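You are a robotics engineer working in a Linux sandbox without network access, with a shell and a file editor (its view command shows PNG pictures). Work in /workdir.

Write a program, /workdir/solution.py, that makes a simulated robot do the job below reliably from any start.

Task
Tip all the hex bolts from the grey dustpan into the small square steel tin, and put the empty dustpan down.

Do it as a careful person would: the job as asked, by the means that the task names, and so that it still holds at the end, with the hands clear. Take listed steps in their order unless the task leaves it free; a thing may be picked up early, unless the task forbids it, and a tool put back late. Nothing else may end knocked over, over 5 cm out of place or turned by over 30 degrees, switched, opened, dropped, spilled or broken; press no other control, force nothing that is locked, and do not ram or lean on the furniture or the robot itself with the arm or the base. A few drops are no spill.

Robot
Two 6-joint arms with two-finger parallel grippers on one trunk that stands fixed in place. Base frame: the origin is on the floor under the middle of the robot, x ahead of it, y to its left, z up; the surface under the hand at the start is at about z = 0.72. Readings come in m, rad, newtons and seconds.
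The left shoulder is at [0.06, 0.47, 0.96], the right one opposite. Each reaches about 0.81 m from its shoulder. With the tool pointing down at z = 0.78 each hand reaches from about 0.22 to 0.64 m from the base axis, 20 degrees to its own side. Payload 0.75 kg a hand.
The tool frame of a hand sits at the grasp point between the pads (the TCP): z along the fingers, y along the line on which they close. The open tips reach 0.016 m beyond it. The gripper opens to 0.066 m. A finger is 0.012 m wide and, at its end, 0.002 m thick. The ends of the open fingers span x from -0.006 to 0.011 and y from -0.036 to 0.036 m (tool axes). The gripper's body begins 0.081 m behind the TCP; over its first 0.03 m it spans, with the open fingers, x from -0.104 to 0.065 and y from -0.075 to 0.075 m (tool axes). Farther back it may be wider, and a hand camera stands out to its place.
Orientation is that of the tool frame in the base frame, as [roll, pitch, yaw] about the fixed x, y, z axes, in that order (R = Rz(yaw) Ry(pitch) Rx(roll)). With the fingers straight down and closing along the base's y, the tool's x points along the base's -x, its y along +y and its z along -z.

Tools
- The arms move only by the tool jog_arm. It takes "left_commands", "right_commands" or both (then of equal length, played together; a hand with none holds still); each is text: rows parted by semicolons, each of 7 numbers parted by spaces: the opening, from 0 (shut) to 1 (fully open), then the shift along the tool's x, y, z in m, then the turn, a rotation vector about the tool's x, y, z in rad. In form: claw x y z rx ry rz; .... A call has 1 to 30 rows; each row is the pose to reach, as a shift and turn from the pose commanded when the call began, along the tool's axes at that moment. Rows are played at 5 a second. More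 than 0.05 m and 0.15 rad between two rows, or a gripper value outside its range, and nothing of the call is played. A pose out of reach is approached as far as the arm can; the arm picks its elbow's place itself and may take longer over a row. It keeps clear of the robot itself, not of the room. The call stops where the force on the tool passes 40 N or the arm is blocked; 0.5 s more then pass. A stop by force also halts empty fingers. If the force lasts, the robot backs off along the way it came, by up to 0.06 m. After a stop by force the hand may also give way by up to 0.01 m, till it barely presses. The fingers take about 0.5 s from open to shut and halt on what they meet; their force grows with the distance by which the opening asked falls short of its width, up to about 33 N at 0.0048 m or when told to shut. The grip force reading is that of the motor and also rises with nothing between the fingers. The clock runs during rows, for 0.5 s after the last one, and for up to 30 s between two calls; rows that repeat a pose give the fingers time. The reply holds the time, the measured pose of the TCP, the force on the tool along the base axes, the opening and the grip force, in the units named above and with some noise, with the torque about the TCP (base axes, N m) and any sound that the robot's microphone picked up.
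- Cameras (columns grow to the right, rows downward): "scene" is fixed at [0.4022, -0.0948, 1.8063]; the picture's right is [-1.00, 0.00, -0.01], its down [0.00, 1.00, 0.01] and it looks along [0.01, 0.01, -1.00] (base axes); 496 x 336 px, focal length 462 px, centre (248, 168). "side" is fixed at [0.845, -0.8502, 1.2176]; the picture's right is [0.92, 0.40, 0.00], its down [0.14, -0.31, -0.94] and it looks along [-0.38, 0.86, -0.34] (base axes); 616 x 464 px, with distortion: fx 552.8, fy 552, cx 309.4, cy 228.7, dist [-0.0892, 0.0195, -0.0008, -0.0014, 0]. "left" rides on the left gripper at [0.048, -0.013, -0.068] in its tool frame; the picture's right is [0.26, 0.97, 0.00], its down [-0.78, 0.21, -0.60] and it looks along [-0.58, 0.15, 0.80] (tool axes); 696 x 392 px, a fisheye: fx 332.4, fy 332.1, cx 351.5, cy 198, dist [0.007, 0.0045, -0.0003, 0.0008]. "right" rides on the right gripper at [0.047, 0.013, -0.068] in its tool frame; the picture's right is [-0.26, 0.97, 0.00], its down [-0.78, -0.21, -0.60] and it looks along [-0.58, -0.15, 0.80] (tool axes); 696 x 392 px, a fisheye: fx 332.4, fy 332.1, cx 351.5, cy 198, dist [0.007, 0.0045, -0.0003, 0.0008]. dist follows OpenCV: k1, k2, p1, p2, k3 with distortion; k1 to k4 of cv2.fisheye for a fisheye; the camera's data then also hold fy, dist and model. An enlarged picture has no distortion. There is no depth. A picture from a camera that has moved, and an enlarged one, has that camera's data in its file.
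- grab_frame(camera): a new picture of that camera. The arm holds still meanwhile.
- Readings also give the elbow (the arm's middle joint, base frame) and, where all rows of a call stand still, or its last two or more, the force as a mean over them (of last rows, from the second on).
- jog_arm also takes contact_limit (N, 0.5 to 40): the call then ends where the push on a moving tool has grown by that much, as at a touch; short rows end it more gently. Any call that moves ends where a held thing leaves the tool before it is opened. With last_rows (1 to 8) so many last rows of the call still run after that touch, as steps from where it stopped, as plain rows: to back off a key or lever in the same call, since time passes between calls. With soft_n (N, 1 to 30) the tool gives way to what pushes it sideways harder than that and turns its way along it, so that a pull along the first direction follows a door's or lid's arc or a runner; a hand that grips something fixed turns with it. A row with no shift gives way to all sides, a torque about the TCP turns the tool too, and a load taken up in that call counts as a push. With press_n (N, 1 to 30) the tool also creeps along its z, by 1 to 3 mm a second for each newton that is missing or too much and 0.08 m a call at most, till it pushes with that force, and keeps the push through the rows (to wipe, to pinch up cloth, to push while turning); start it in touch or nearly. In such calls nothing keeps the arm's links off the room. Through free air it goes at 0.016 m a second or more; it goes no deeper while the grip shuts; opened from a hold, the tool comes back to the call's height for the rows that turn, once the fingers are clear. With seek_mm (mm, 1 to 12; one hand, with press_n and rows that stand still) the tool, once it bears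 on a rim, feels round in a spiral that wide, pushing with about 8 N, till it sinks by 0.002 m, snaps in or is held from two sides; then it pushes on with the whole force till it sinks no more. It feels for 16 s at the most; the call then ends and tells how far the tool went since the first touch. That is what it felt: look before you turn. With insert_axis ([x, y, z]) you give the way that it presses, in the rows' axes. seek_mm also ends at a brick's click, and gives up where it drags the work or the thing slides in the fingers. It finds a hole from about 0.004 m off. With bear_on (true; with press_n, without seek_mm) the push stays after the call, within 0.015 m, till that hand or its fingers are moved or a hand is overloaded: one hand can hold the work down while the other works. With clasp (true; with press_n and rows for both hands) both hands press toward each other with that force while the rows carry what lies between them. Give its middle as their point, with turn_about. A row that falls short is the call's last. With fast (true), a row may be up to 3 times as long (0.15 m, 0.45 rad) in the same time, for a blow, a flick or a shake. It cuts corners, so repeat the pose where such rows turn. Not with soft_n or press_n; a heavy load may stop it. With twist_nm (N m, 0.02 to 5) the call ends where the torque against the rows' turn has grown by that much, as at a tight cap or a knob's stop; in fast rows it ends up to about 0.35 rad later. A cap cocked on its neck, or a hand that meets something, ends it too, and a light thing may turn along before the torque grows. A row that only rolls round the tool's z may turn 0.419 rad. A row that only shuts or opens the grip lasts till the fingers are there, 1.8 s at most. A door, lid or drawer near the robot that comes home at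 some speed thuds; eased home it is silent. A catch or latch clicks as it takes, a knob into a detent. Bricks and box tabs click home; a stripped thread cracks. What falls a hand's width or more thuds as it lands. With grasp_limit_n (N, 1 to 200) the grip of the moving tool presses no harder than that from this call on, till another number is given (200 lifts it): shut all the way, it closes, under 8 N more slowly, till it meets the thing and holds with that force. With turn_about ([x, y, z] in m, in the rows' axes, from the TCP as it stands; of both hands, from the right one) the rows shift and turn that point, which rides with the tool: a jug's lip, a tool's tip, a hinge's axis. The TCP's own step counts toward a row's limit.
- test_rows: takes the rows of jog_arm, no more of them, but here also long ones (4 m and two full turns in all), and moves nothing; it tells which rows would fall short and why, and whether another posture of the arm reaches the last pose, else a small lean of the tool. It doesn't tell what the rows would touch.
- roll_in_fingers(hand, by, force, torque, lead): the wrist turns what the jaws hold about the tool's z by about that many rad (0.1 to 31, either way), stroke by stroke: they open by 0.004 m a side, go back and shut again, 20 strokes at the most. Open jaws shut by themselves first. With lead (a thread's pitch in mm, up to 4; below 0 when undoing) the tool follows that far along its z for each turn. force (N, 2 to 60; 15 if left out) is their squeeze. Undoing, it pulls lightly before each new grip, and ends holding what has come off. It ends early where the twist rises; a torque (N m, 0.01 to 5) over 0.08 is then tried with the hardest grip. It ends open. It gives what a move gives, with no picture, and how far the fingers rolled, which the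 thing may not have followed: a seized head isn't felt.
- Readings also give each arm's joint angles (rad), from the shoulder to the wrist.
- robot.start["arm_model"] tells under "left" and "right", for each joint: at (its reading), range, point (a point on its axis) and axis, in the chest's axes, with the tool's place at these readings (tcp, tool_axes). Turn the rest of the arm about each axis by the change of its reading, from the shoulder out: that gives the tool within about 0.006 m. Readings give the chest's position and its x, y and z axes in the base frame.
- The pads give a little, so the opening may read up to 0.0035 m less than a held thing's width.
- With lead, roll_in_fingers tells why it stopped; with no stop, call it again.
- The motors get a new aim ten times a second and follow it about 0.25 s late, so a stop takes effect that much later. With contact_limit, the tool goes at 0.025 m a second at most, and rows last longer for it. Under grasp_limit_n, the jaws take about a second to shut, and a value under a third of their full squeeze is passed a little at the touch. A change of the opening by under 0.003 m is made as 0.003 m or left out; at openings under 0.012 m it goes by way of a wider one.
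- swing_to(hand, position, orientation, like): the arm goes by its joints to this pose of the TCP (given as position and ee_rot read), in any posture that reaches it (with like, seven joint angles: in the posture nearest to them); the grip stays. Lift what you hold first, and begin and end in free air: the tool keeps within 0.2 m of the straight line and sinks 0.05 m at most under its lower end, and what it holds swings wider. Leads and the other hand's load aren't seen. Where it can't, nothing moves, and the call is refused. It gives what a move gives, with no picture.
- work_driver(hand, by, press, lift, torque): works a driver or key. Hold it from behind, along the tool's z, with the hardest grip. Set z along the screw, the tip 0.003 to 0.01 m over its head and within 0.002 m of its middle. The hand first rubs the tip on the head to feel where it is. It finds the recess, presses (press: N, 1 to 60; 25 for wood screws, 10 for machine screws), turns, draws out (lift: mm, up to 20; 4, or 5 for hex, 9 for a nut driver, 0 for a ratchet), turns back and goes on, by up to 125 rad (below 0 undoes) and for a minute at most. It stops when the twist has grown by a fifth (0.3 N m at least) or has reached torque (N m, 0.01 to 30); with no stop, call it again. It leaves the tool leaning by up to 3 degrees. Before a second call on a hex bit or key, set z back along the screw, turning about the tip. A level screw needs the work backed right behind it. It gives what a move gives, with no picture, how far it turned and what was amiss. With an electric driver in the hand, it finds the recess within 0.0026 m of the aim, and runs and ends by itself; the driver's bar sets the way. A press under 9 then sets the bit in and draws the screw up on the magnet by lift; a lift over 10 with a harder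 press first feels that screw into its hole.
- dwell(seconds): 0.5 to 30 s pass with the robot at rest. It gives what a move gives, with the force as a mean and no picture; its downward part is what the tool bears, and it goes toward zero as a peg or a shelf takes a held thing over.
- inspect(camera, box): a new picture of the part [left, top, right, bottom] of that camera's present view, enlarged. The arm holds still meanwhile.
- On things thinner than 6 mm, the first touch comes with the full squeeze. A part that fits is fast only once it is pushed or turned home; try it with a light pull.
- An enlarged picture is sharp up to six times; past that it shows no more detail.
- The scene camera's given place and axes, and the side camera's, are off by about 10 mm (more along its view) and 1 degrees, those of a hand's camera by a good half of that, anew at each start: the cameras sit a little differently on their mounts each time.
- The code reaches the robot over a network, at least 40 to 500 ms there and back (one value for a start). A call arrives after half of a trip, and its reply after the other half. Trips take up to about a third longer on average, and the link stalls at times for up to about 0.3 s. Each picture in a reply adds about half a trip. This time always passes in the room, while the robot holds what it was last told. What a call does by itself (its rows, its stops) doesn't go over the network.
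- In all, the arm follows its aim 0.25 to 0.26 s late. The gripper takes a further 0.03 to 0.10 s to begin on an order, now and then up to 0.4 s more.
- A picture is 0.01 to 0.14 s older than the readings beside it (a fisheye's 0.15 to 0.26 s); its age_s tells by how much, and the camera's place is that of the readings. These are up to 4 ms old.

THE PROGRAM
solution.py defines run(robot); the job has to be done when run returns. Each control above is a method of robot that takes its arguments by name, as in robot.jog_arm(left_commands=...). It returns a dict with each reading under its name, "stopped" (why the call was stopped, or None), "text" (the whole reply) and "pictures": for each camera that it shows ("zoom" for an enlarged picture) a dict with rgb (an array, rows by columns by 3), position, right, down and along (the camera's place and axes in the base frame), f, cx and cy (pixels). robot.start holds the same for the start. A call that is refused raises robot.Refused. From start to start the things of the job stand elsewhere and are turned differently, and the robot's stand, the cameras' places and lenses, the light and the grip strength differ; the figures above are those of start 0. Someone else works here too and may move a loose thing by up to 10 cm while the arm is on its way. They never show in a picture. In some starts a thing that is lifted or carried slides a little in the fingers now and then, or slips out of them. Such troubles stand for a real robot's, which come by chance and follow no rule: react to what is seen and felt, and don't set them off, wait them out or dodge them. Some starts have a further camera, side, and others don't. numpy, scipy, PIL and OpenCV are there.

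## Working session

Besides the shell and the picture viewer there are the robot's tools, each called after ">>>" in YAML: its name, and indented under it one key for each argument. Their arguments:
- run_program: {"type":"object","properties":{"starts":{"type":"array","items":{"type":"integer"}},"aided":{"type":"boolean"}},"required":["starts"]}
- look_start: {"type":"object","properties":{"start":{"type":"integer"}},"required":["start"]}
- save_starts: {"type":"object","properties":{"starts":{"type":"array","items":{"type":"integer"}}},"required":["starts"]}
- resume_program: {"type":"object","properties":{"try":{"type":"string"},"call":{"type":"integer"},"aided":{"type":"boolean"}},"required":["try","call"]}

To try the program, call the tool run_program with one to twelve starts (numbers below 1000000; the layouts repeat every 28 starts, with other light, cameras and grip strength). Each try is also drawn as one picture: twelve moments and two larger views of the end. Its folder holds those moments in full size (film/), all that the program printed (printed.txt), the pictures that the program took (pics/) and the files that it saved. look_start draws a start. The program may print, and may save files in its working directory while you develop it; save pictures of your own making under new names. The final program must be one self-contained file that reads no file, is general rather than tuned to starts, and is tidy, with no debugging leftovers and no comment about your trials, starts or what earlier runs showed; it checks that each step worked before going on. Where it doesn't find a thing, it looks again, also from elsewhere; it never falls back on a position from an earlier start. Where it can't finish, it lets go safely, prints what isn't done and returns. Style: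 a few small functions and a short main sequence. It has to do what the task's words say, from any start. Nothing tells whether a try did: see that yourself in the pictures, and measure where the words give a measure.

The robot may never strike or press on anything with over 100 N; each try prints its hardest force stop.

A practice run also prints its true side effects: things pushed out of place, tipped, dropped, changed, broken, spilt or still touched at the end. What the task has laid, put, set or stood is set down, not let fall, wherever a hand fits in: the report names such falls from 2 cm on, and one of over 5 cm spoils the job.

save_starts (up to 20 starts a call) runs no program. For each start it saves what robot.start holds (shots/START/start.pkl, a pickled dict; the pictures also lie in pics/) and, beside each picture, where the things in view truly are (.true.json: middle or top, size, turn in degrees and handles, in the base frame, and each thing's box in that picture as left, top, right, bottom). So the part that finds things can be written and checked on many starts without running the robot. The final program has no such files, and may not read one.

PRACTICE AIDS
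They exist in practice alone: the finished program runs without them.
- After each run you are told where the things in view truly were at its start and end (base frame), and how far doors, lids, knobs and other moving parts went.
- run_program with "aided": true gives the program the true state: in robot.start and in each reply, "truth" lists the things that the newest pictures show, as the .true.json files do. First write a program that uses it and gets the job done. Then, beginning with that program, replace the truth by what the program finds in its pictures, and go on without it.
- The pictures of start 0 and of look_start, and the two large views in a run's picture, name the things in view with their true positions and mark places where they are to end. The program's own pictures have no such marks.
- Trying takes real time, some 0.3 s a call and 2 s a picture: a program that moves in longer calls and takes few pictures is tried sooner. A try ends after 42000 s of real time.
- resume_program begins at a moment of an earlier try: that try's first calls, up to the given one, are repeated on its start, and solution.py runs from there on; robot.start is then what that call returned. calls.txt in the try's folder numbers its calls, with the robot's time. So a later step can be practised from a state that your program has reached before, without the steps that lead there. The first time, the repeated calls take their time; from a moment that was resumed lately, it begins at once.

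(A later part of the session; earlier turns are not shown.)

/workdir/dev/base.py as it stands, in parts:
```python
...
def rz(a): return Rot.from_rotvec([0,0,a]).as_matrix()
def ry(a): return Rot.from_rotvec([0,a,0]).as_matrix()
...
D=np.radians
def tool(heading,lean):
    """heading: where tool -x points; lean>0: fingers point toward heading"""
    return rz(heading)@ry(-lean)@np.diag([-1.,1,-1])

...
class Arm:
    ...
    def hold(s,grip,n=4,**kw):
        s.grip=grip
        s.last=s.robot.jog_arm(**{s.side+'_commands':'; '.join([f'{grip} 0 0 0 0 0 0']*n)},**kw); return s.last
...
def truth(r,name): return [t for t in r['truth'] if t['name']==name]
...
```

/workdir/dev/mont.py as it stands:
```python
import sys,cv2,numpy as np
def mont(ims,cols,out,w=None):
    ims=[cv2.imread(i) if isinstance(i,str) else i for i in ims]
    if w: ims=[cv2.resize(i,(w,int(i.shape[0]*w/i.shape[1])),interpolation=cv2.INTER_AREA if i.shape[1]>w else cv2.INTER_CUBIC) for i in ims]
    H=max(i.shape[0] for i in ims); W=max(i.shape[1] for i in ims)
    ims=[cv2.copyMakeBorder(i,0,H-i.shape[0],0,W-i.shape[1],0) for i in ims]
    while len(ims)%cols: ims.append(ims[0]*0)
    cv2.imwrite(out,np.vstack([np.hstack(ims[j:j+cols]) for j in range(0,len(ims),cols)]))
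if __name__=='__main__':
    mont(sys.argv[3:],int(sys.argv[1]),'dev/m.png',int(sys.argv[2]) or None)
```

```bash
cd /workdir; grep -v "hex bolt" runs/004_start6/printed.txt | head -32; ls runs/004_start6/pics/*.png; python3 dev/mont.py 3 520 $(ls runs/004_start6/pics/*.png | grep -v 000_ | head -9)
```

```text
above t 5.4 p [0.5631, -0.2472, 0.92] q [0.456, 0.562, 0.0, 1.241, -0.122, 1.098, -2.639] F [3.7, 3.6, 6.6] T [-0.14, 0.33, -0.07] w 0.066 0.0
      dustpan [0.498, -0.25, 0.752] 180.0 0 [0.72, 0.784] [[0.616, -0.25, 0.769]]
at t 9.1 p [0.5793, -0.2516, 0.7606] q [0.438, 0.848, 0.0, 1.285, -0.161, 0.787, -2.601] F [-17.2, -8.0, 5.7] T [-0.09, 0.34, -0.12] w 0.066 0.0
      dustpan [0.498, -0.25, 0.752] 180.0 0 [0.72, 0.784] [[0.616, -0.25, 0.769]]
closed t 10.8 p [0.5815, -0.251, 0.7607] q [0.438, 0.852, 0.0, 1.279, -0.164, 0.784, -2.599] F [-18.1, -7.2, 5.8] T [-0.03, -0.02, 0.04] w 0.0216 26.0
      dustpan [0.498, -0.25, 0.752] -180.0 0 [0.72, 0.784] [[0.617, -0.25, 0.769]]
lifted t 12.6 p [0.5747, -0.2544, 0.7642] q [0.438, 0.841, 0.0, 1.279, -0.155, 0.833, -2.604] F [10.4, 5.1, -11.3] T [0.14, -0.41, -0.05] w 0.0216 26.0
      dustpan [0.492, -0.255, 0.754] -179.0 1 [0.72, 0.788] [[0.61, -0.253, 0.772]]
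turned t 19.3 p [0.4238, -0.3977, 0.802] q [0.326, 0.403, 0.0, 1.976, -0.326, 0.853, -1.035] F [13.1, 5.2, -10.3] T [0.09, -0.42, 0.26] w 0.0216 26.5
      dustpan [0.42, -0.316, 0.78] 94.0 9 [0.72, 0.839] [[0.428, -0.43, 0.816]]
down t 21.3 p [0.4222, -0.4008, 0.7762] q [0.321, 0.463, 0.0, 1.995, -0.358, 0.775, -0.97] F [-2.0, 0.7, 4.8] T [-0.01, 0.38, -0.1] w 0.0216 25.7
      dustpan [0.421, -0.318, 0.762] 92.0 4 [0.72, 0.805] [[0.425, -0.435, 0.787]]
open t 23.2 p [0.4222, -0.4012, 0.7757] q [0.321, 0.464, 0.0, 1.995, -0.36, 0.773, -0.963] F [-0.5, 0.3, 5.0] T [-0.02, 0.17, -0.11] w 0.066 0.1
      dustpan [0.421, -0.32, 0.752] 92.0 0 [0.72, 0.784] [[0.425, -0.438, 0.769]]
pivot t 25.7 p [0.414, -0.3985, 0.7636] q [-0.117, 0.539, 0.0, 2.07, 0.864, 0.829, -2.391] F [-12.2, 2.0, 6.0] T [-0.3, -0.19, -0.06] w 0.066 0.1
      dustpan [0.421, -0.32, 0.752] 92.0 0 [0.72, 0.784] [[0.425, -0.438, 0.769]]
closed t 28.3 p [0.4154, -0.3989, 0.7629] q [-0.122, 0.545, 0.0, 2.066, 0.878, 0.833, -2.398] F [-2.9, -0.7, 5.0] T [0.07, 0.09, 0.05] w 0.0216 25.9
      dustpan [0.411, -0.32, 0.752] 91.0 0 [0.72, 0.784] [[0.412, -0.439, 0.769]]
lifted t 30.2 p [0.4103, -0.3996, 0.8383] q [-0.122, 0.34, 0.0, 2.058, 0.73, 1.005, -2.164] F [-2.8, 0.3, -12.6] T [-0.45, -0.34, -0.28] w 0.0216 26.3
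      dustpan [0.403, -0.324, 0.812] 93.0 11 [0.746, 0.878] [[0.409, -0.437, 0.852]]
STOP stopped in row 11 (right hand): the held thing left the tool; the commanded pose is now the measured one
over t 34.0 p [0.4076, -0.2023, 0.8514] q [0.489, 0.276, 0.0, 2.103, 0.962, 0.464, -1.56] F [-0.1, -0.3, -1.1] T [0.08, 0.06, -0.02] w 0.0 20.2
      dustpan [0.416, -0.186, 0.752] 76.0 0 [0.72, 0.784] [[0.388, -0.301, 0.769]]
tilt 10 t 36.8 p [0.4075, -0.1909, 0.8755] q [0.56, 0.269, 0.0, 1.925, 0.431, 0.668, -0.955] F [-2.6, -1.1, -10.3] T [0.14, -0.32, -0.11] w 0.0 20.9
      dustpan [0.416, -0.186, 0.752] 76.0 0 [0.72, 0.784] [[0.388, -0.301, 0.769]]
chest axes: [[1.0, 0.0, 0.0], [0.0, 1.0, 0.0], [0.0, 0.0, 1.0]]
tilt 15 t 38.6 p [0.4147, -0.1812, 0.9105] q [0.597, 0.258, 0.0, 1.785, 0.274, 0.836, -0.789] F [-1.2, -1.0, -9.1] T [0.15, -0.25, -0.06] w 0.0 20.4
      dustpan [0.416, -0.186, 0.752] 76.0 0 [0.72, 0.784] [[0.388, -0.301, 0.769]]
chest axes: [[1.0, 0.0, 0.0], [0.0, 1.0, 0.0], [0.0, 0.0, 1.0]]
tilt 20 t 40.6 p [0.4162, -0.1692, 0.9428] q [0.642, 0.257, 0.0, 1.656, 0.168, 0.984, -0.661] F [-11.3, -9.0, -3.5] T [0.25, -0.23, -0.05] w 0.0 20.1
      dustpan [0.416, -0.186, 0.752] 76.0 0 [0.72, 0.784] [[0.388, -0.301, 0.769]]
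chest axes: [[1.0, 0.0, 0.0], [0.0, 1.0, 0.0], [0.0, 0.0, 1.0]]
runs/004_start6/pics/000_left.png
runs/004_start6/pics/000_right.png
runs/004_start6/pics/000_scene.png
runs/004_start6/pics/000_side.png
runs/004_start6/pics/003_right.png
runs/004_start6/pics/005_right.png
runs/004_start6/pics/009_right.png
runs/004_start6/pics/011_right.png
runs/004_start6/pics/012_side.png
runs/004_start6/pics/015_scene.png
runs/004_start6/pics/020_right.png
runs/004_start6/pics/021_side.png
runs/004_start6/pics/024_side.png
runs/004_start6/pics/027_scene.png
runs/004_start6/pics/029_side.png
runs/004_start6/pics/031_side.png
runs/004_start6/pics/034_side.png
runs/004_start6/pics/036_side.png
runs/004_start6/pics/038_side.png
runs/004_start6/pics/041_side.png
runs/004_start6/pics/043_side.png
runs/004_start6/pics/045_side.png
```

View /workdir/dev/m.png

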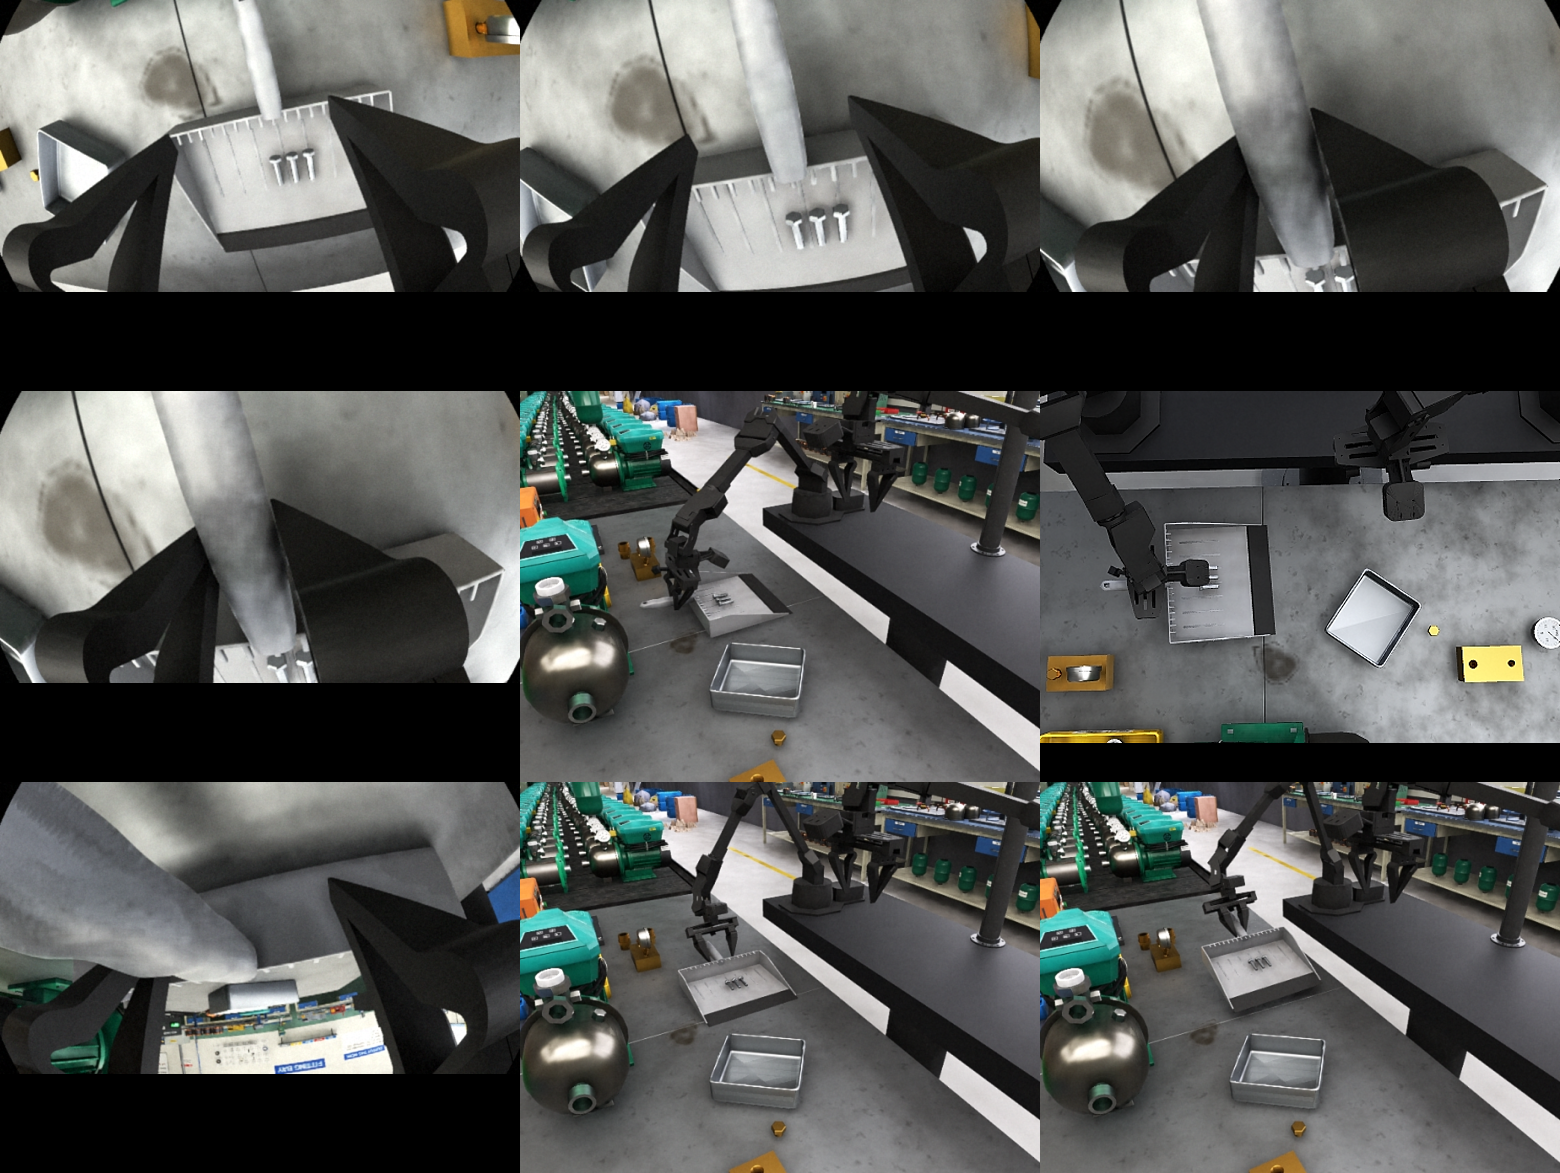

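```bash
cd /workdir; cat >> dev/base.py <<'EOF'

LOG=[]
class Arm2(Arm):
    """tracks the commanded pose"""
    def __init__(s,robot,side):
        super().__init__(robot,side); s.cp,s.cR=s.p,s.R
    def play(s,poses,step=0.03,turn=0.1,grip=None,**kw):
        if grip is not None: s.grip=grip
        seq=[]; p0,R0=s.cp,s.cR
        for p,R in poses:
            rv=Rot.from_matrix(R0.T@R).as_rotvec()
            n=max(1,int(np.ceil(max(np.linalg.norm(p-p0)/step,np.linalg.norm(rv)/turn))))
            for i in range(1,n+1): seq.append((p0+(p-p0)*i/n,R0@Rot.from_rotvec(rv*i/n).as_matrix()))
            p0,R0=np.array(p,float),R
        for i in range(0,len(seq),30):
            rows=[[s.grip,*(s.cR.T@(p-s.cp)),*Rot.from_matrix(s.cR.T@R).as_rotvec()] for p,R in seq[i:i+30]]
            s.last=s.robot.jog_arm(**{s.side+'_commands':'; '.join(' '.join(f'{v:.5f}' for v in r) for r in rows)},**kw)
            s.cp,s.cR=seq[i:i+30][-1]
            if s.last['stopped']:
                print('STOP',s.last['stopped']); s.cp,s.cR=s.p,s.R; break
        LOG.append((s.side,s.cp,s.cR,{k:v for k,v in s.last.items() if k!='pictures'}))
        return s.last
    def reach(s,p,R,tol=0.004,n=4,**kw):
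        s.play([(np.array(p,float),R)],**kw)
        for i in range(n):
            e=p-s.p; dR=R@s.R.T
            if s.last['stopped'] or (np.linalg.norm(e)<tol and Rot.from_matrix(dR).magnitude()<0.02): break
            s.play([(s.cp+e,dR@s.cR)],**kw)
def rep(a,tag):
    t=truth(a.last,'dustpan'); k=a.side
    z=a.R[:,2]; hd=np.arctan2(a.R[0,1],a.R[1,1])*-1; lean=np.degrees(np.arctan2(z@rz(hd)[:,0],-z[2])); roll=np.degrees(np.arcsin(a.R[2,1]))
    o=f"{tag:9s} t{a.last['time']:5.1f} p{a.p} cmd-p{np.round(1000*(a.cp-a.p))} dR{np.round(Rot.from_matrix(a.R.T@a.cR).as_rotvec(degrees=True),1)} hd{np.degrees(hd):.1f} lean{lean:.1f} roll{roll:.1f} w{a.last[k+'_width']} {a.last[k+'_grip_force']}"
    if t:
        t=t[0]; c=np.array(t['centre']); d=np.array(t['handles'][0])-c
        pitch=np.degrees(np.arctan2(d[2],np.hypot(*d[:2]))-np.arctan2(0.017,0.1185))
        Rp=rz(D(t['yaw']))@ry(D(pitch))
        o+=f" | yaw{t['yaw']} tilt{t['tilt']} pitch{pitch:.1f} foot{t['foot_top_z'][0]} tcp@pan{np.round(1000*Rp.T@(a.p-c))}"
        o+=' b'+''.join(str(np.round(1000*Rp.T@(np.array(b['centre'])-c)).astype(int)) for b in truth(a.last,'hex bolt'))
    print(o)
EOF
cat dev/base.py > solution.py; cat >> solution.py <<'EOF'
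def run(robot):
    np.set_printoptions(precision=3,suppress=True)
    pan=truth(robot.start,'dustpan')[0]; c=np.array(pan['centre'])
    g=np.array([c[0]+0.075,c[1],0.763])
    A=Arm2(robot,'right')
    a1=D(-15 if c[0]<0.52 else -25)
    R1=tool(np.pi,a1)
    A.play([(np.array([g[0]-0.15,g[1],1.0]),tool(np.pi/2,0)),(g+[-0.02,0,0.12],R1)],turn=0.14)
    robot.grab_frame(camera='right')
    c=np.array(truth(A.last,'dustpan')[0]['centre']);  g=np.array([c[0]+0.075,c[1],0.763])
    A.reach(g+[0,0,0.04],R1); rep(A,'above'); robot.grab_frame(camera='right')
    A.reach(g,R1,step=0.015); rep(A,'at')
    A.hold(0.0); rep(A,'closed'); robot.grab_frame(camera='scene')
    A.play([(g+[0,0,0.04],R1)],step=0.01); rep(A,'lifted')
    g2=np.array([c[0]-0.08,c[1]-0.15,0.803])
    A.play([(g2,tool(np.pi/2,a1))],step=0.015,turn=0.06); rep(A,'turned')
    A.reach(g2-[0,0,0.04],tool(np.pi/2,a1),step=0.01); rep(A,'down')
    A.hold(1.0); rep(A,'open')
    t=truth(A.last,'dustpan')[0]; h=D(t['yaw']); g2=np.array(t['centre'])-0.075*rz(h)[:,0]; g2[2]=0.763
    R2=tool(h,D(30))
    A.reach(g2,R2); rep(A,'pivot'); robot.grab_frame(camera='right'); robot.grab_frame(camera='scene')
    A.hold(0.0); rep(A,'closed')
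    for dz in (0.03,0.06,0.09):
        A.play([(g2+[0,0,dz],R2)],step=0.015); rep(A,'lifted')
        if A.last['stopped']: return
    for i in range(2):
        A.last=robot.dwell(seconds=5); rep(A,'dwell')
    robot.grab_frame(camera='scene'); robot.grab_frame(camera='right')
    for t in (5,10,15,20,25,30):
        A.play([(g2+[0,0,0.09+0.25*np.sin(D(t))],tool(h,D(30-t)))],step=0.01,turn=0.02); rep(A,f'tilt {t}')
        if A.last['stopped']: return
    pickle.dump(LOG,open('log.pkl','wb'))
EOF
```

```text
(no output)
```

>>> run_program:
  starts: [6,9,3]
  aided: true

```text
start 6: the program ran to its end; ended at 57 s after 32 calls; force stops 0; side effects: floor dustpan tipped; floor dustpan is still touched; picture: runs/005_start6/film.png
truly, at the start (base frame, m): dustpan middle [0.498, -0.25, 0.752], turned 180.0 degrees; drip tray middle [0.501, 0.06, 0.745], turned -36.0 degrees; hex bolt middle [0.46, -0.28, 0.73], turned 180.0 degrees; hex bolt middle [0.46, -0.26, 0.73], turned 180.0 degrees; hex bolt middle [0.46, -0.24, 0.73], turned 180.0 degrees; brass priming plug middle [0.53, 0.19, 0.73], turned 180.0 degrees
truly, at the end (base frame, m): dustpan middle [0.412, -0.355, 0.907], turned 98.0 degrees; drip tray middle [0.501, 0.06, 0.745], turned -36.0 degrees; hex bolt middle [0.379, -0.295, 0.821], turned 103.0 degrees; hex bolt middle [0.399, -0.293, 0.82], turned 101.0 degrees; hex bolt middle [0.419, -0.291, 0.819], turned 106.0 degrees; pressure gauge middle [0.6, -0.512, 0.801], turned -90.0 degrees; brass manifold block middle [0.6, -0.55, 0.74], turned -90.0 degrees; brass priming plug middle [0.6, -0.59, 0.77], turned -90.0 degrees; brass pipe nipple middle [0.56, -0.68, 0.745], turned 180.0 degrees; white dust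 cap middle [0.755, -0.478, 0.729], turned 93.0 degrees; brass pipe nipple middle [0.64, -0.68, 0.745], turned 180.0 degrees; brass priming plug middle [0.53, 0.19, 0.73], turned 180.0 degrees
0.0218 26.5 | yaw93.0 tilt0 pitch0.0 foot0.72 tcp@pan[-74.  -3.  12.] b[ 38  30 -22][ 38  10 -22][ 38 -10 -22]
lifted    t 32.0 p[ 0.419 -0.397  0.783] cmd-p[ 2. -2. 10.] dR[ 1.   0.5 -0.7] hd92.9 lean30.6 roll1.2 w0.0216 26.1 | yaw96.0 tilt4 pitch4.4 foot0.72 tcp@pan[-74.  -3.  12.] b[ 38  29 -21][ 38   9 -21][ 38 -12 -21]
lifted    t 33.1 p[ 0.416 -0.397  0.812] cmd-p[ 5. -2. 11.] dR[ 1.4  0.6 -0.7] hd93.1 lean30.6 roll1.6 w0.0216 26.5 | yaw96.0 tilt11 pitch11.4 foot0.72 tcp@pan[-75.  -4.  11.] b[ 37  30 -21][ 38  10 -22][ 38 -11 -22]
lifted    t 34.5 p[ 0.414 -0.397  0.839] cmd-p[ 7. -2. 14.] dR[ 2.   0.6 -0.9] hd93.3 lean30.6 roll2.1 w0.0216 26.3 | yaw96.0 tilt12 pitch11.8 foot0.742 tcp@pan[-75.  -4.  12.] b[ 38  31 -22][ 38  11 -22][ 37  -9 -22]
dwell     t 40.1 p[ 0.415 -0.397  0.841] cmd-p[ 6. -2. 12.] dR[ 1.8  0.5 -0.7] hd93.3 lean30.5 roll1.9 w0.0216 25.7 | yaw96.0 tilt12 pitch11.8 foot0.745 tcp@pan[-75.  -4.  12.] b[ 37  30 -22][ 37  10 -22][ 37 -10 -22]
dwell     t 45.9 p[ 0.416 -0.398  0.842] cmd-p[ 5. -1. 11.] dR[ 1.6  0.5 -0.5] hd93.4 lean30.5 roll1.7 w0.0216 25.7 | yaw96.0 tilt12 pitch12.4 foot0.746 tcp@pan[-75.  -4.  12.] b[ 38  30 -21][ 38  10 -21][ 39 -11 -21]
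tilt 5    t 48.2 p[ 0.415 -0.398  0.861] cmd-p[ 6. -1. 14.] dR[ 2.1  0.6 -0.8] hd93.2 lean25.6 roll2.3 w0.0216 26.4 | yaw96.0 tilt17 pitch17.4 foot0.743 tcp@pan[-75.  -4.  12.] b[ 37  30 -21][ 37  10 -21][ 37 -10 -22]
tilt 10   t 49.9 p[ 0.416 -0.399  0.882] cmd-p[ 5. -0. 14.] dR[ 2.1  0.7 -0.8] hd93.0 lean20.7 roll2.2 w0.0216 26.4 | yaw96.0 tilt22 pitch22.5 foot0.746 tcp@pan[-73.  -3.  12.] b[106  26 -19][106   6 -20][106 -15 -20]
tilt 15   t 51.6 p[ 0.416 -0.399  0.904] cmd-p[ 5. -0. 14.] dR[ 2.3  0.6 -0.6] hd93.1 lean15.6 roll2.4 w0.0216 26.6 | yaw97.0 tilt28 pitch27.4 foot0.748 tcp@pan[-73.  -1.  12.] b[106  25 -20][106   5 -21][105 -16 -21]
tilt 20   t 53.3 p[ 0.417 -0.399  0.924] cmd-p[ 4.  1. 15.] dR[ 2.4  0.4 -0.5] hd93.0 lean10.4 roll2.5 w0.0216 26.1 | yaw97.0 tilt33 pitch32.9 foot0.751 tcp@pan[-73.  -1.  12.] b[105  25 -19][105   5 -20][105 -15 -21]
tilt 25   t 55.0 p[ 0.418 -0.4    0.944] cmd-p[ 3.  1. 15.] dR[ 2.4  0.6 -0.2] hd93.0 lean5.6 roll2.4 w0.0216 26.2 | yaw97.0 tilt38 pitch37.6 foot0.756 tcp@pan[-72.  -1.  12.] b[106  25 -20][106   5 -21][106 -16 -22]
tilt 30   t 56.7 p[ 0.418 -0.399  0.964] cmd-p[ 3.  0. 14.] dR[2.3 0.5 0.2] hd93.2 lean0.5 roll2.3 w0.0216 25.3 | yaw98.0 tilt43 pitch43.0 foot0.763 tcp@pan[-72.   0.  11.] b[106  25 -20][106   5 -20][106 -16 -22]

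start 9: the program ran to its end; ended at 54 s after 32 calls; force stops 0; side effects: floor dustpan tipped; floor dustpan is still touched; picture: runs/005_start9/film.png
truly, at the start (base frame, m): dustpan middle [0.498, -0.25, 0.752], turned 180.0 degrees; drip tray middle [0.326, 0.065, 0.745], turned 140.0 degrees; hex bolt middle [0.46, -0.28, 0.73], turned 180.0 degrees; hex bolt middle [0.46, -0.26, 0.73], turned 180.0 degrees; hex bolt middle [0.46, -0.24, 0.73], turned 180.0 degrees; brass priming plug middle [0.53, 0.19, 0.73], turned 180.0 degrees
truly, at the end (base frame, m): dustpan middle [0.421, -0.356, 0.911], turned 94.0 degrees; drip tray middle [0.326, 0.065, 0.745], turned 140.0 degrees; hex bolt middle [0.39, -0.297, 0.822], turned 96.0 degrees; hex bolt middle [0.409, -0.296, 0.822], turned 94.0 degrees; hex bolt middle [0.429, -0.294, 0.823], turned 94.0 degrees; pressure gauge middle [0.6, -0.512, 0.801], turned -90.0 degrees; brass manifold block middle [0.6, -0.55, 0.74], turned -90.0 degrees; brass pipe nipple middle [0.56, -0.68, 0.745], turned 180.0 degrees; white dust cap middle [0.755, -0.478, 0.729], turned 93.0 degrees; brass priming plug middle [0.53, 0.19, 0.73], turned 180.0 degrees; white dust cap middle [0.799, -0.452, 0.729], turned -158.0 degrees
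.0219 27.0 | yaw92.0 tilt0 pitch-0.0 foot0.72 tcp@pan[-74.  -8.  11.] b[ 38  29 -22][ 37   9 -22][ 38 -11 -22]
lifted    t 30.4 p[ 0.421 -0.397  0.782] cmd-p[ 3. -1. 11.] dR[ 1.2  0.7 -1.3] hd92.5 lean30.7 roll1.7 w0.0216 27.0 | yaw94.0 tilt4 pitch4.4 foot0.72 tcp@pan[-73.  -8.  11.] b[ 38  29 -21][ 38   8 -21][ 38 -12 -21]
lifted    t 31.4 p[ 0.42  -0.397  0.811] cmd-p[ 4. -1. 12.] dR[ 1.2  0.7 -0.8] hd93.0 lean30.7 roll1.5 w0.0216 27.0 | yaw96.0 tilt12 pitch11.9 foot0.72 tcp@pan[-75.  -8.  11.] b[ 37  29 -21][ 38   9 -21][ 38 -12 -21]
lifted    t 32.6 p[ 0.418 -0.397  0.84 ] cmd-p[ 5. -1. 13.] dR[ 1.7  0.7 -0.7] hd93.3 lean30.7 roll1.8 w0.0216 27.5 | yaw96.0 tilt12 pitch12.0 foot0.746 tcp@pan[-73.  -7.  11.] b[ 38  29 -21][ 38  10 -21][ 38 -11 -21]
dwell     t 38.2 p[ 0.42  -0.397  0.842] cmd-p[ 4. -1. 11.] dR[ 1.4  0.6 -0.4] hd93.4 lean30.6 roll1.5 w0.0216 27.1 | yaw96.0 tilt12 pitch12.3 foot0.749 tcp@pan[-73.  -8.  12.] b[ 38  29 -20][ 38   9 -20][ 38 -12 -20]
dwell     t 43.8 p[ 0.421 -0.397  0.843] cmd-p[ 3. -1. 10.] dR[ 1.3  0.6 -0.3] hd93.4 lean30.6 roll1.3 w0.0216 27.3 | yaw96.0 tilt12 pitch11.8 foot0.75 tcp@pan[-73.  -7.  12.] b[ 38  29 -22][ 38   9 -22][ 38 -12 -22]
tilt 5    t 45.8 p[ 0.419 -0.399  0.862] cmd-p[ 5.  1. 13.] dR[ 1.7  0.7 -0.9] hd92.9 lean25.8 roll1.9 w0.0216 26.4 | yaw95.0 tilt17 pitch17.2 foot0.748 tcp@pan[-72.  -6.  11.] b[ 38  30 -22][ 38   9 -22][ 38 -11 -22]
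tilt 10   t 47.4 p[ 0.42  -0.399  0.884] cmd-p[ 4.  1. 13.] dR[ 1.7  0.6 -0.9] hd92.7 lean20.6 roll2.0 w0.0216 26.9 | yaw95.0 tilt23 pitch23.0 foot0.75 tcp@pan[-71.  -5.  11.] b[105  27 -21][105   8 -20][106 -12 -20]
tilt 15   t 49.0 p[ 0.421 -0.399  0.905] cmd-p[ 3.  1. 13.] dR[ 1.9  0.3 -0.8] hd92.7 lean15.3 roll2.0 w0.0216 27.0 | yaw95.0 tilt28 pitch28.5 foot0.752 tcp@pan[-70.  -3.  11.] b[106  27 -21][106   8 -21][106 -12 -21]
tilt 20   t 50.7 p[ 0.421 -0.399  0.925] cmd-p[ 3.  1. 13.] dR[ 1.8  0.5 -0.3] hd93.0 lean10.5 roll1.8 w0.0216 27.0 | yaw95.0 tilt34 pitch33.3 foot0.756 tcp@pan[-69.  -2.  10.] b[106  28 -23][105   7 -22][105 -13 -22]
tilt 25   t 52.3 p[ 0.421 -0.399  0.945] cmd-p[ 3.  1. 14.] dR[ 1.9  0.4 -0.1] hd93.1 lean5.4 roll1.9 w0.0216 26.6 | yaw94.0 tilt39 pitch38.8 foot0.76 tcp@pan[-68.  -0.   9.] b[105  28 -22][106   9 -22][106 -11 -21]
tilt 30   t 53.9 p[ 0.422 -0.398  0.964] cmd-p[ 2.  1. 14.] dR[ 1.8  0.4 -0.2] hd92.8 lean0.4 roll1.8 w0.0216 26.9 | yaw94.0 tilt44 pitch43.6 foot0.766 tcp@pan[-67.   2.   9.] b[106  27 -22][105   8 -23][105 -12 -21]

start 3: the program ran to its end; ended at 33 s after 22 calls; force stops 0; side effects: none; picture: runs/005_start3/film.png
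truly, at the start (base frame, m): dustpan middle [0.598, -0.25, 0.752], turned 180.0 degrees; drip tray middle [0.46, 0.11, 0.745], turned 15.0 degrees; hex bolt middle [0.56, -0.28, 0.73], turned 180.0 degrees; hex bolt middle [0.56, -0.26, 0.73], turned 180.0 degrees; hex bolt middle [0.56, -0.24, 0.73], turned 180.0 degrees
truly, at the end (base frame, m): dustpan middle [0.525, -0.338, 0.752], turned 81.0 degrees; drip tray middle [0.46, 0.11, 0.745], turned 15.0 degrees; hex bolt middle [0.503, -0.288, 0.73], turned 81.0 degrees; hex bolt middle [0.522, -0.295, 0.73], turned 80.0 degrees; hex bolt middle [0.541, -0.299, 0.73], turned 81.0 degrees; pressure gauge middle [0.7, -0.512, 0.801], turned -90.0 degrees; brass manifold block middle [0.7, -0.55, 0.74], turned -90.0 degrees; brass priming plug middle [0.7, -0.59, 0.77], turned -90.0 degrees; brass pipe nipple middle [0.66, -0.68, 0.745], turned 180.0 degrees; white dust cap middle [0.899, -0.452, 0.729], turned -158.0 degrees; parts tray middle [0.9, -0.5, 0.74], turned -90.0 degrees; unfinished jet pump middle [0.9, -0.138, 0.862], turned -90.0 degrees
  10 -22][ 38 -10 -22]
at        t  8.8 p[ 0.673 -0.247  0.766] cmd-p[-0. -3. -3.] dR[-0.5  0.  -0.2] hd-179.9 lean-25.0 roll-0.6 w0.066 0.1 | yaw180.0 tilt0 pitch0.0 foot0.72 tcp@pan[-75.  -3.  14.] b[ 38  30 -22][ 38  10 -22][ 38 -10 -22]
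closed    t 10.5 p[ 0.674 -0.247  0.765] cmd-p[-1. -3. -2.] dR[-0.5 -0.2  0.4] hd-179.4 lean-25.2 roll-0.3 w0.0226 27.3 | yaw179.0 tilt0 pitch0.0 foot0.72 tcp@pan[-76.  -7.  13.] b[ 38  30 -22][ 38  10 -22][ 38 -10 -22]
lifted    t 12.2 p[ 0.664 -0.251  0.767] cmd-p[ 9.  1. 36.] dR[0.5 2.9 0.5] hd-179.7 lean-22.1 roll0.7 w0.0217 28.0 | yaw174.0 tilt0 pitch0.5 foot0.72 tcp@pan[-76.  -5.  14.] b[ 37  30 -22][ 37  10 -22][ 37 -10 -22]
turned    t 18.4 p[ 0.515 -0.395  0.787] cmd-p[ 3. -5. 16.] dR[1.3 0.1 1.1] hd90.5 lean-24.9 roll1.6 w0.0216 28.8 | yaw84.0 tilt4 pitch4.4 foot0.72 tcp@pan[-74.  -2.  15.] b[ 38  31 -21][ 38  11 -21][ 38  -9 -21]
down      t 21.6 p[ 0.52  -0.397  0.764] cmd-p[ -6. -10.  -7.] dR[-1.2  1.1  0.3] hd90.2 lean-24.9 roll-0.6 w0.0217 28.1 | yaw84.0 tilt1 pitch-0.5 foot0.718 tcp@pan[-72.  -2.  13.] b[ 38  29 -20][ 38  10 -20][ 38 -10 -20]
open      t 23.5 p[ 0.517 -0.402  0.759] cmd-p[-2. -6. -1.] dR[-0.3  0.9  0.1] hd89.7 lean-25.2 roll0.1 w0.066 0.1 | yaw84.0 tilt0 pitch-0.0 foot0.72 tcp@pan[-78.   1.   7.] b[ 37  29 -22][ 37  10 -22][ 37 -10 -22]
pivot     t 27.0 p[ 0.517 -0.397  0.762] cmd-p[-3. -6. -2.] dR[-0.   0.9  0.4] hd84.2 lean30.4 roll0.3 w0.066 0.1 | yaw84.0 tilt0 pitch-0.0 foot0.72 tcp@pan[-73.   2.  10.] b[ 37  29 -22][ 37  10 -22][ 37 -10 -22]
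closed    t 29.0 p[ 0.516 -0.398  0.762] cmd-p[-2. -5. -2.] dR[-0.1  1.   0.7] hd84.4 lean30.5 roll0.1 w0.0225 27.8 | yaw82.0 tilt0 pitch-0.0 foot0.72 tcp@pan[-74.   5.  10.] b[ 37  30 -22][ 38  11 -22][ 38  -9 -22]
lifted    t 30.2 p[ 0.509 -0.396  0.773] cmd-p[ 9. -3. 20.] dR[ 2.5  0.5 -1.2] hd84.2 lean30.5 roll2.7 w0.0219 27.9 | yaw79.0 tilt3 pitch1.5 foot0.72 tcp@pan[-74.   4.   9.] b[ 38  32 -20][ 38  11 -21][ 38  -9 -22]
lifted    t 31.2 p[ 0.51  -0.396  0.802] cmd-p[ 8. -3. 21.] dR[ 2.7  0.3 -1.3] hd84.2 lean30.4 roll2.9 w0.0217 27.3 | yaw79.0 tilt9 pitch6.8 foot0.72 tcp@pan[-75.   3.   9.] b[ 37  32 -19][ 37  12 -21][ 37  -8 -23]
STOP stopped in row 3 (right hand): the held thing left the tool; the commanded pose is now the measured one
lifted    t 33.2 p[ 0.513 -0.395  0.837] cmd-p[0. 0. 0.] dR[0. 0. 0.] hd84.1 lean30.6 roll2.2 w0.0 22.1 | yaw81.0 tilt0 pitch-0.0 foot0.72 tcp@pan[-59.   3.  85.] b[ 46  30 -22][ 42  10 -22][ 41 -10 -22]
```

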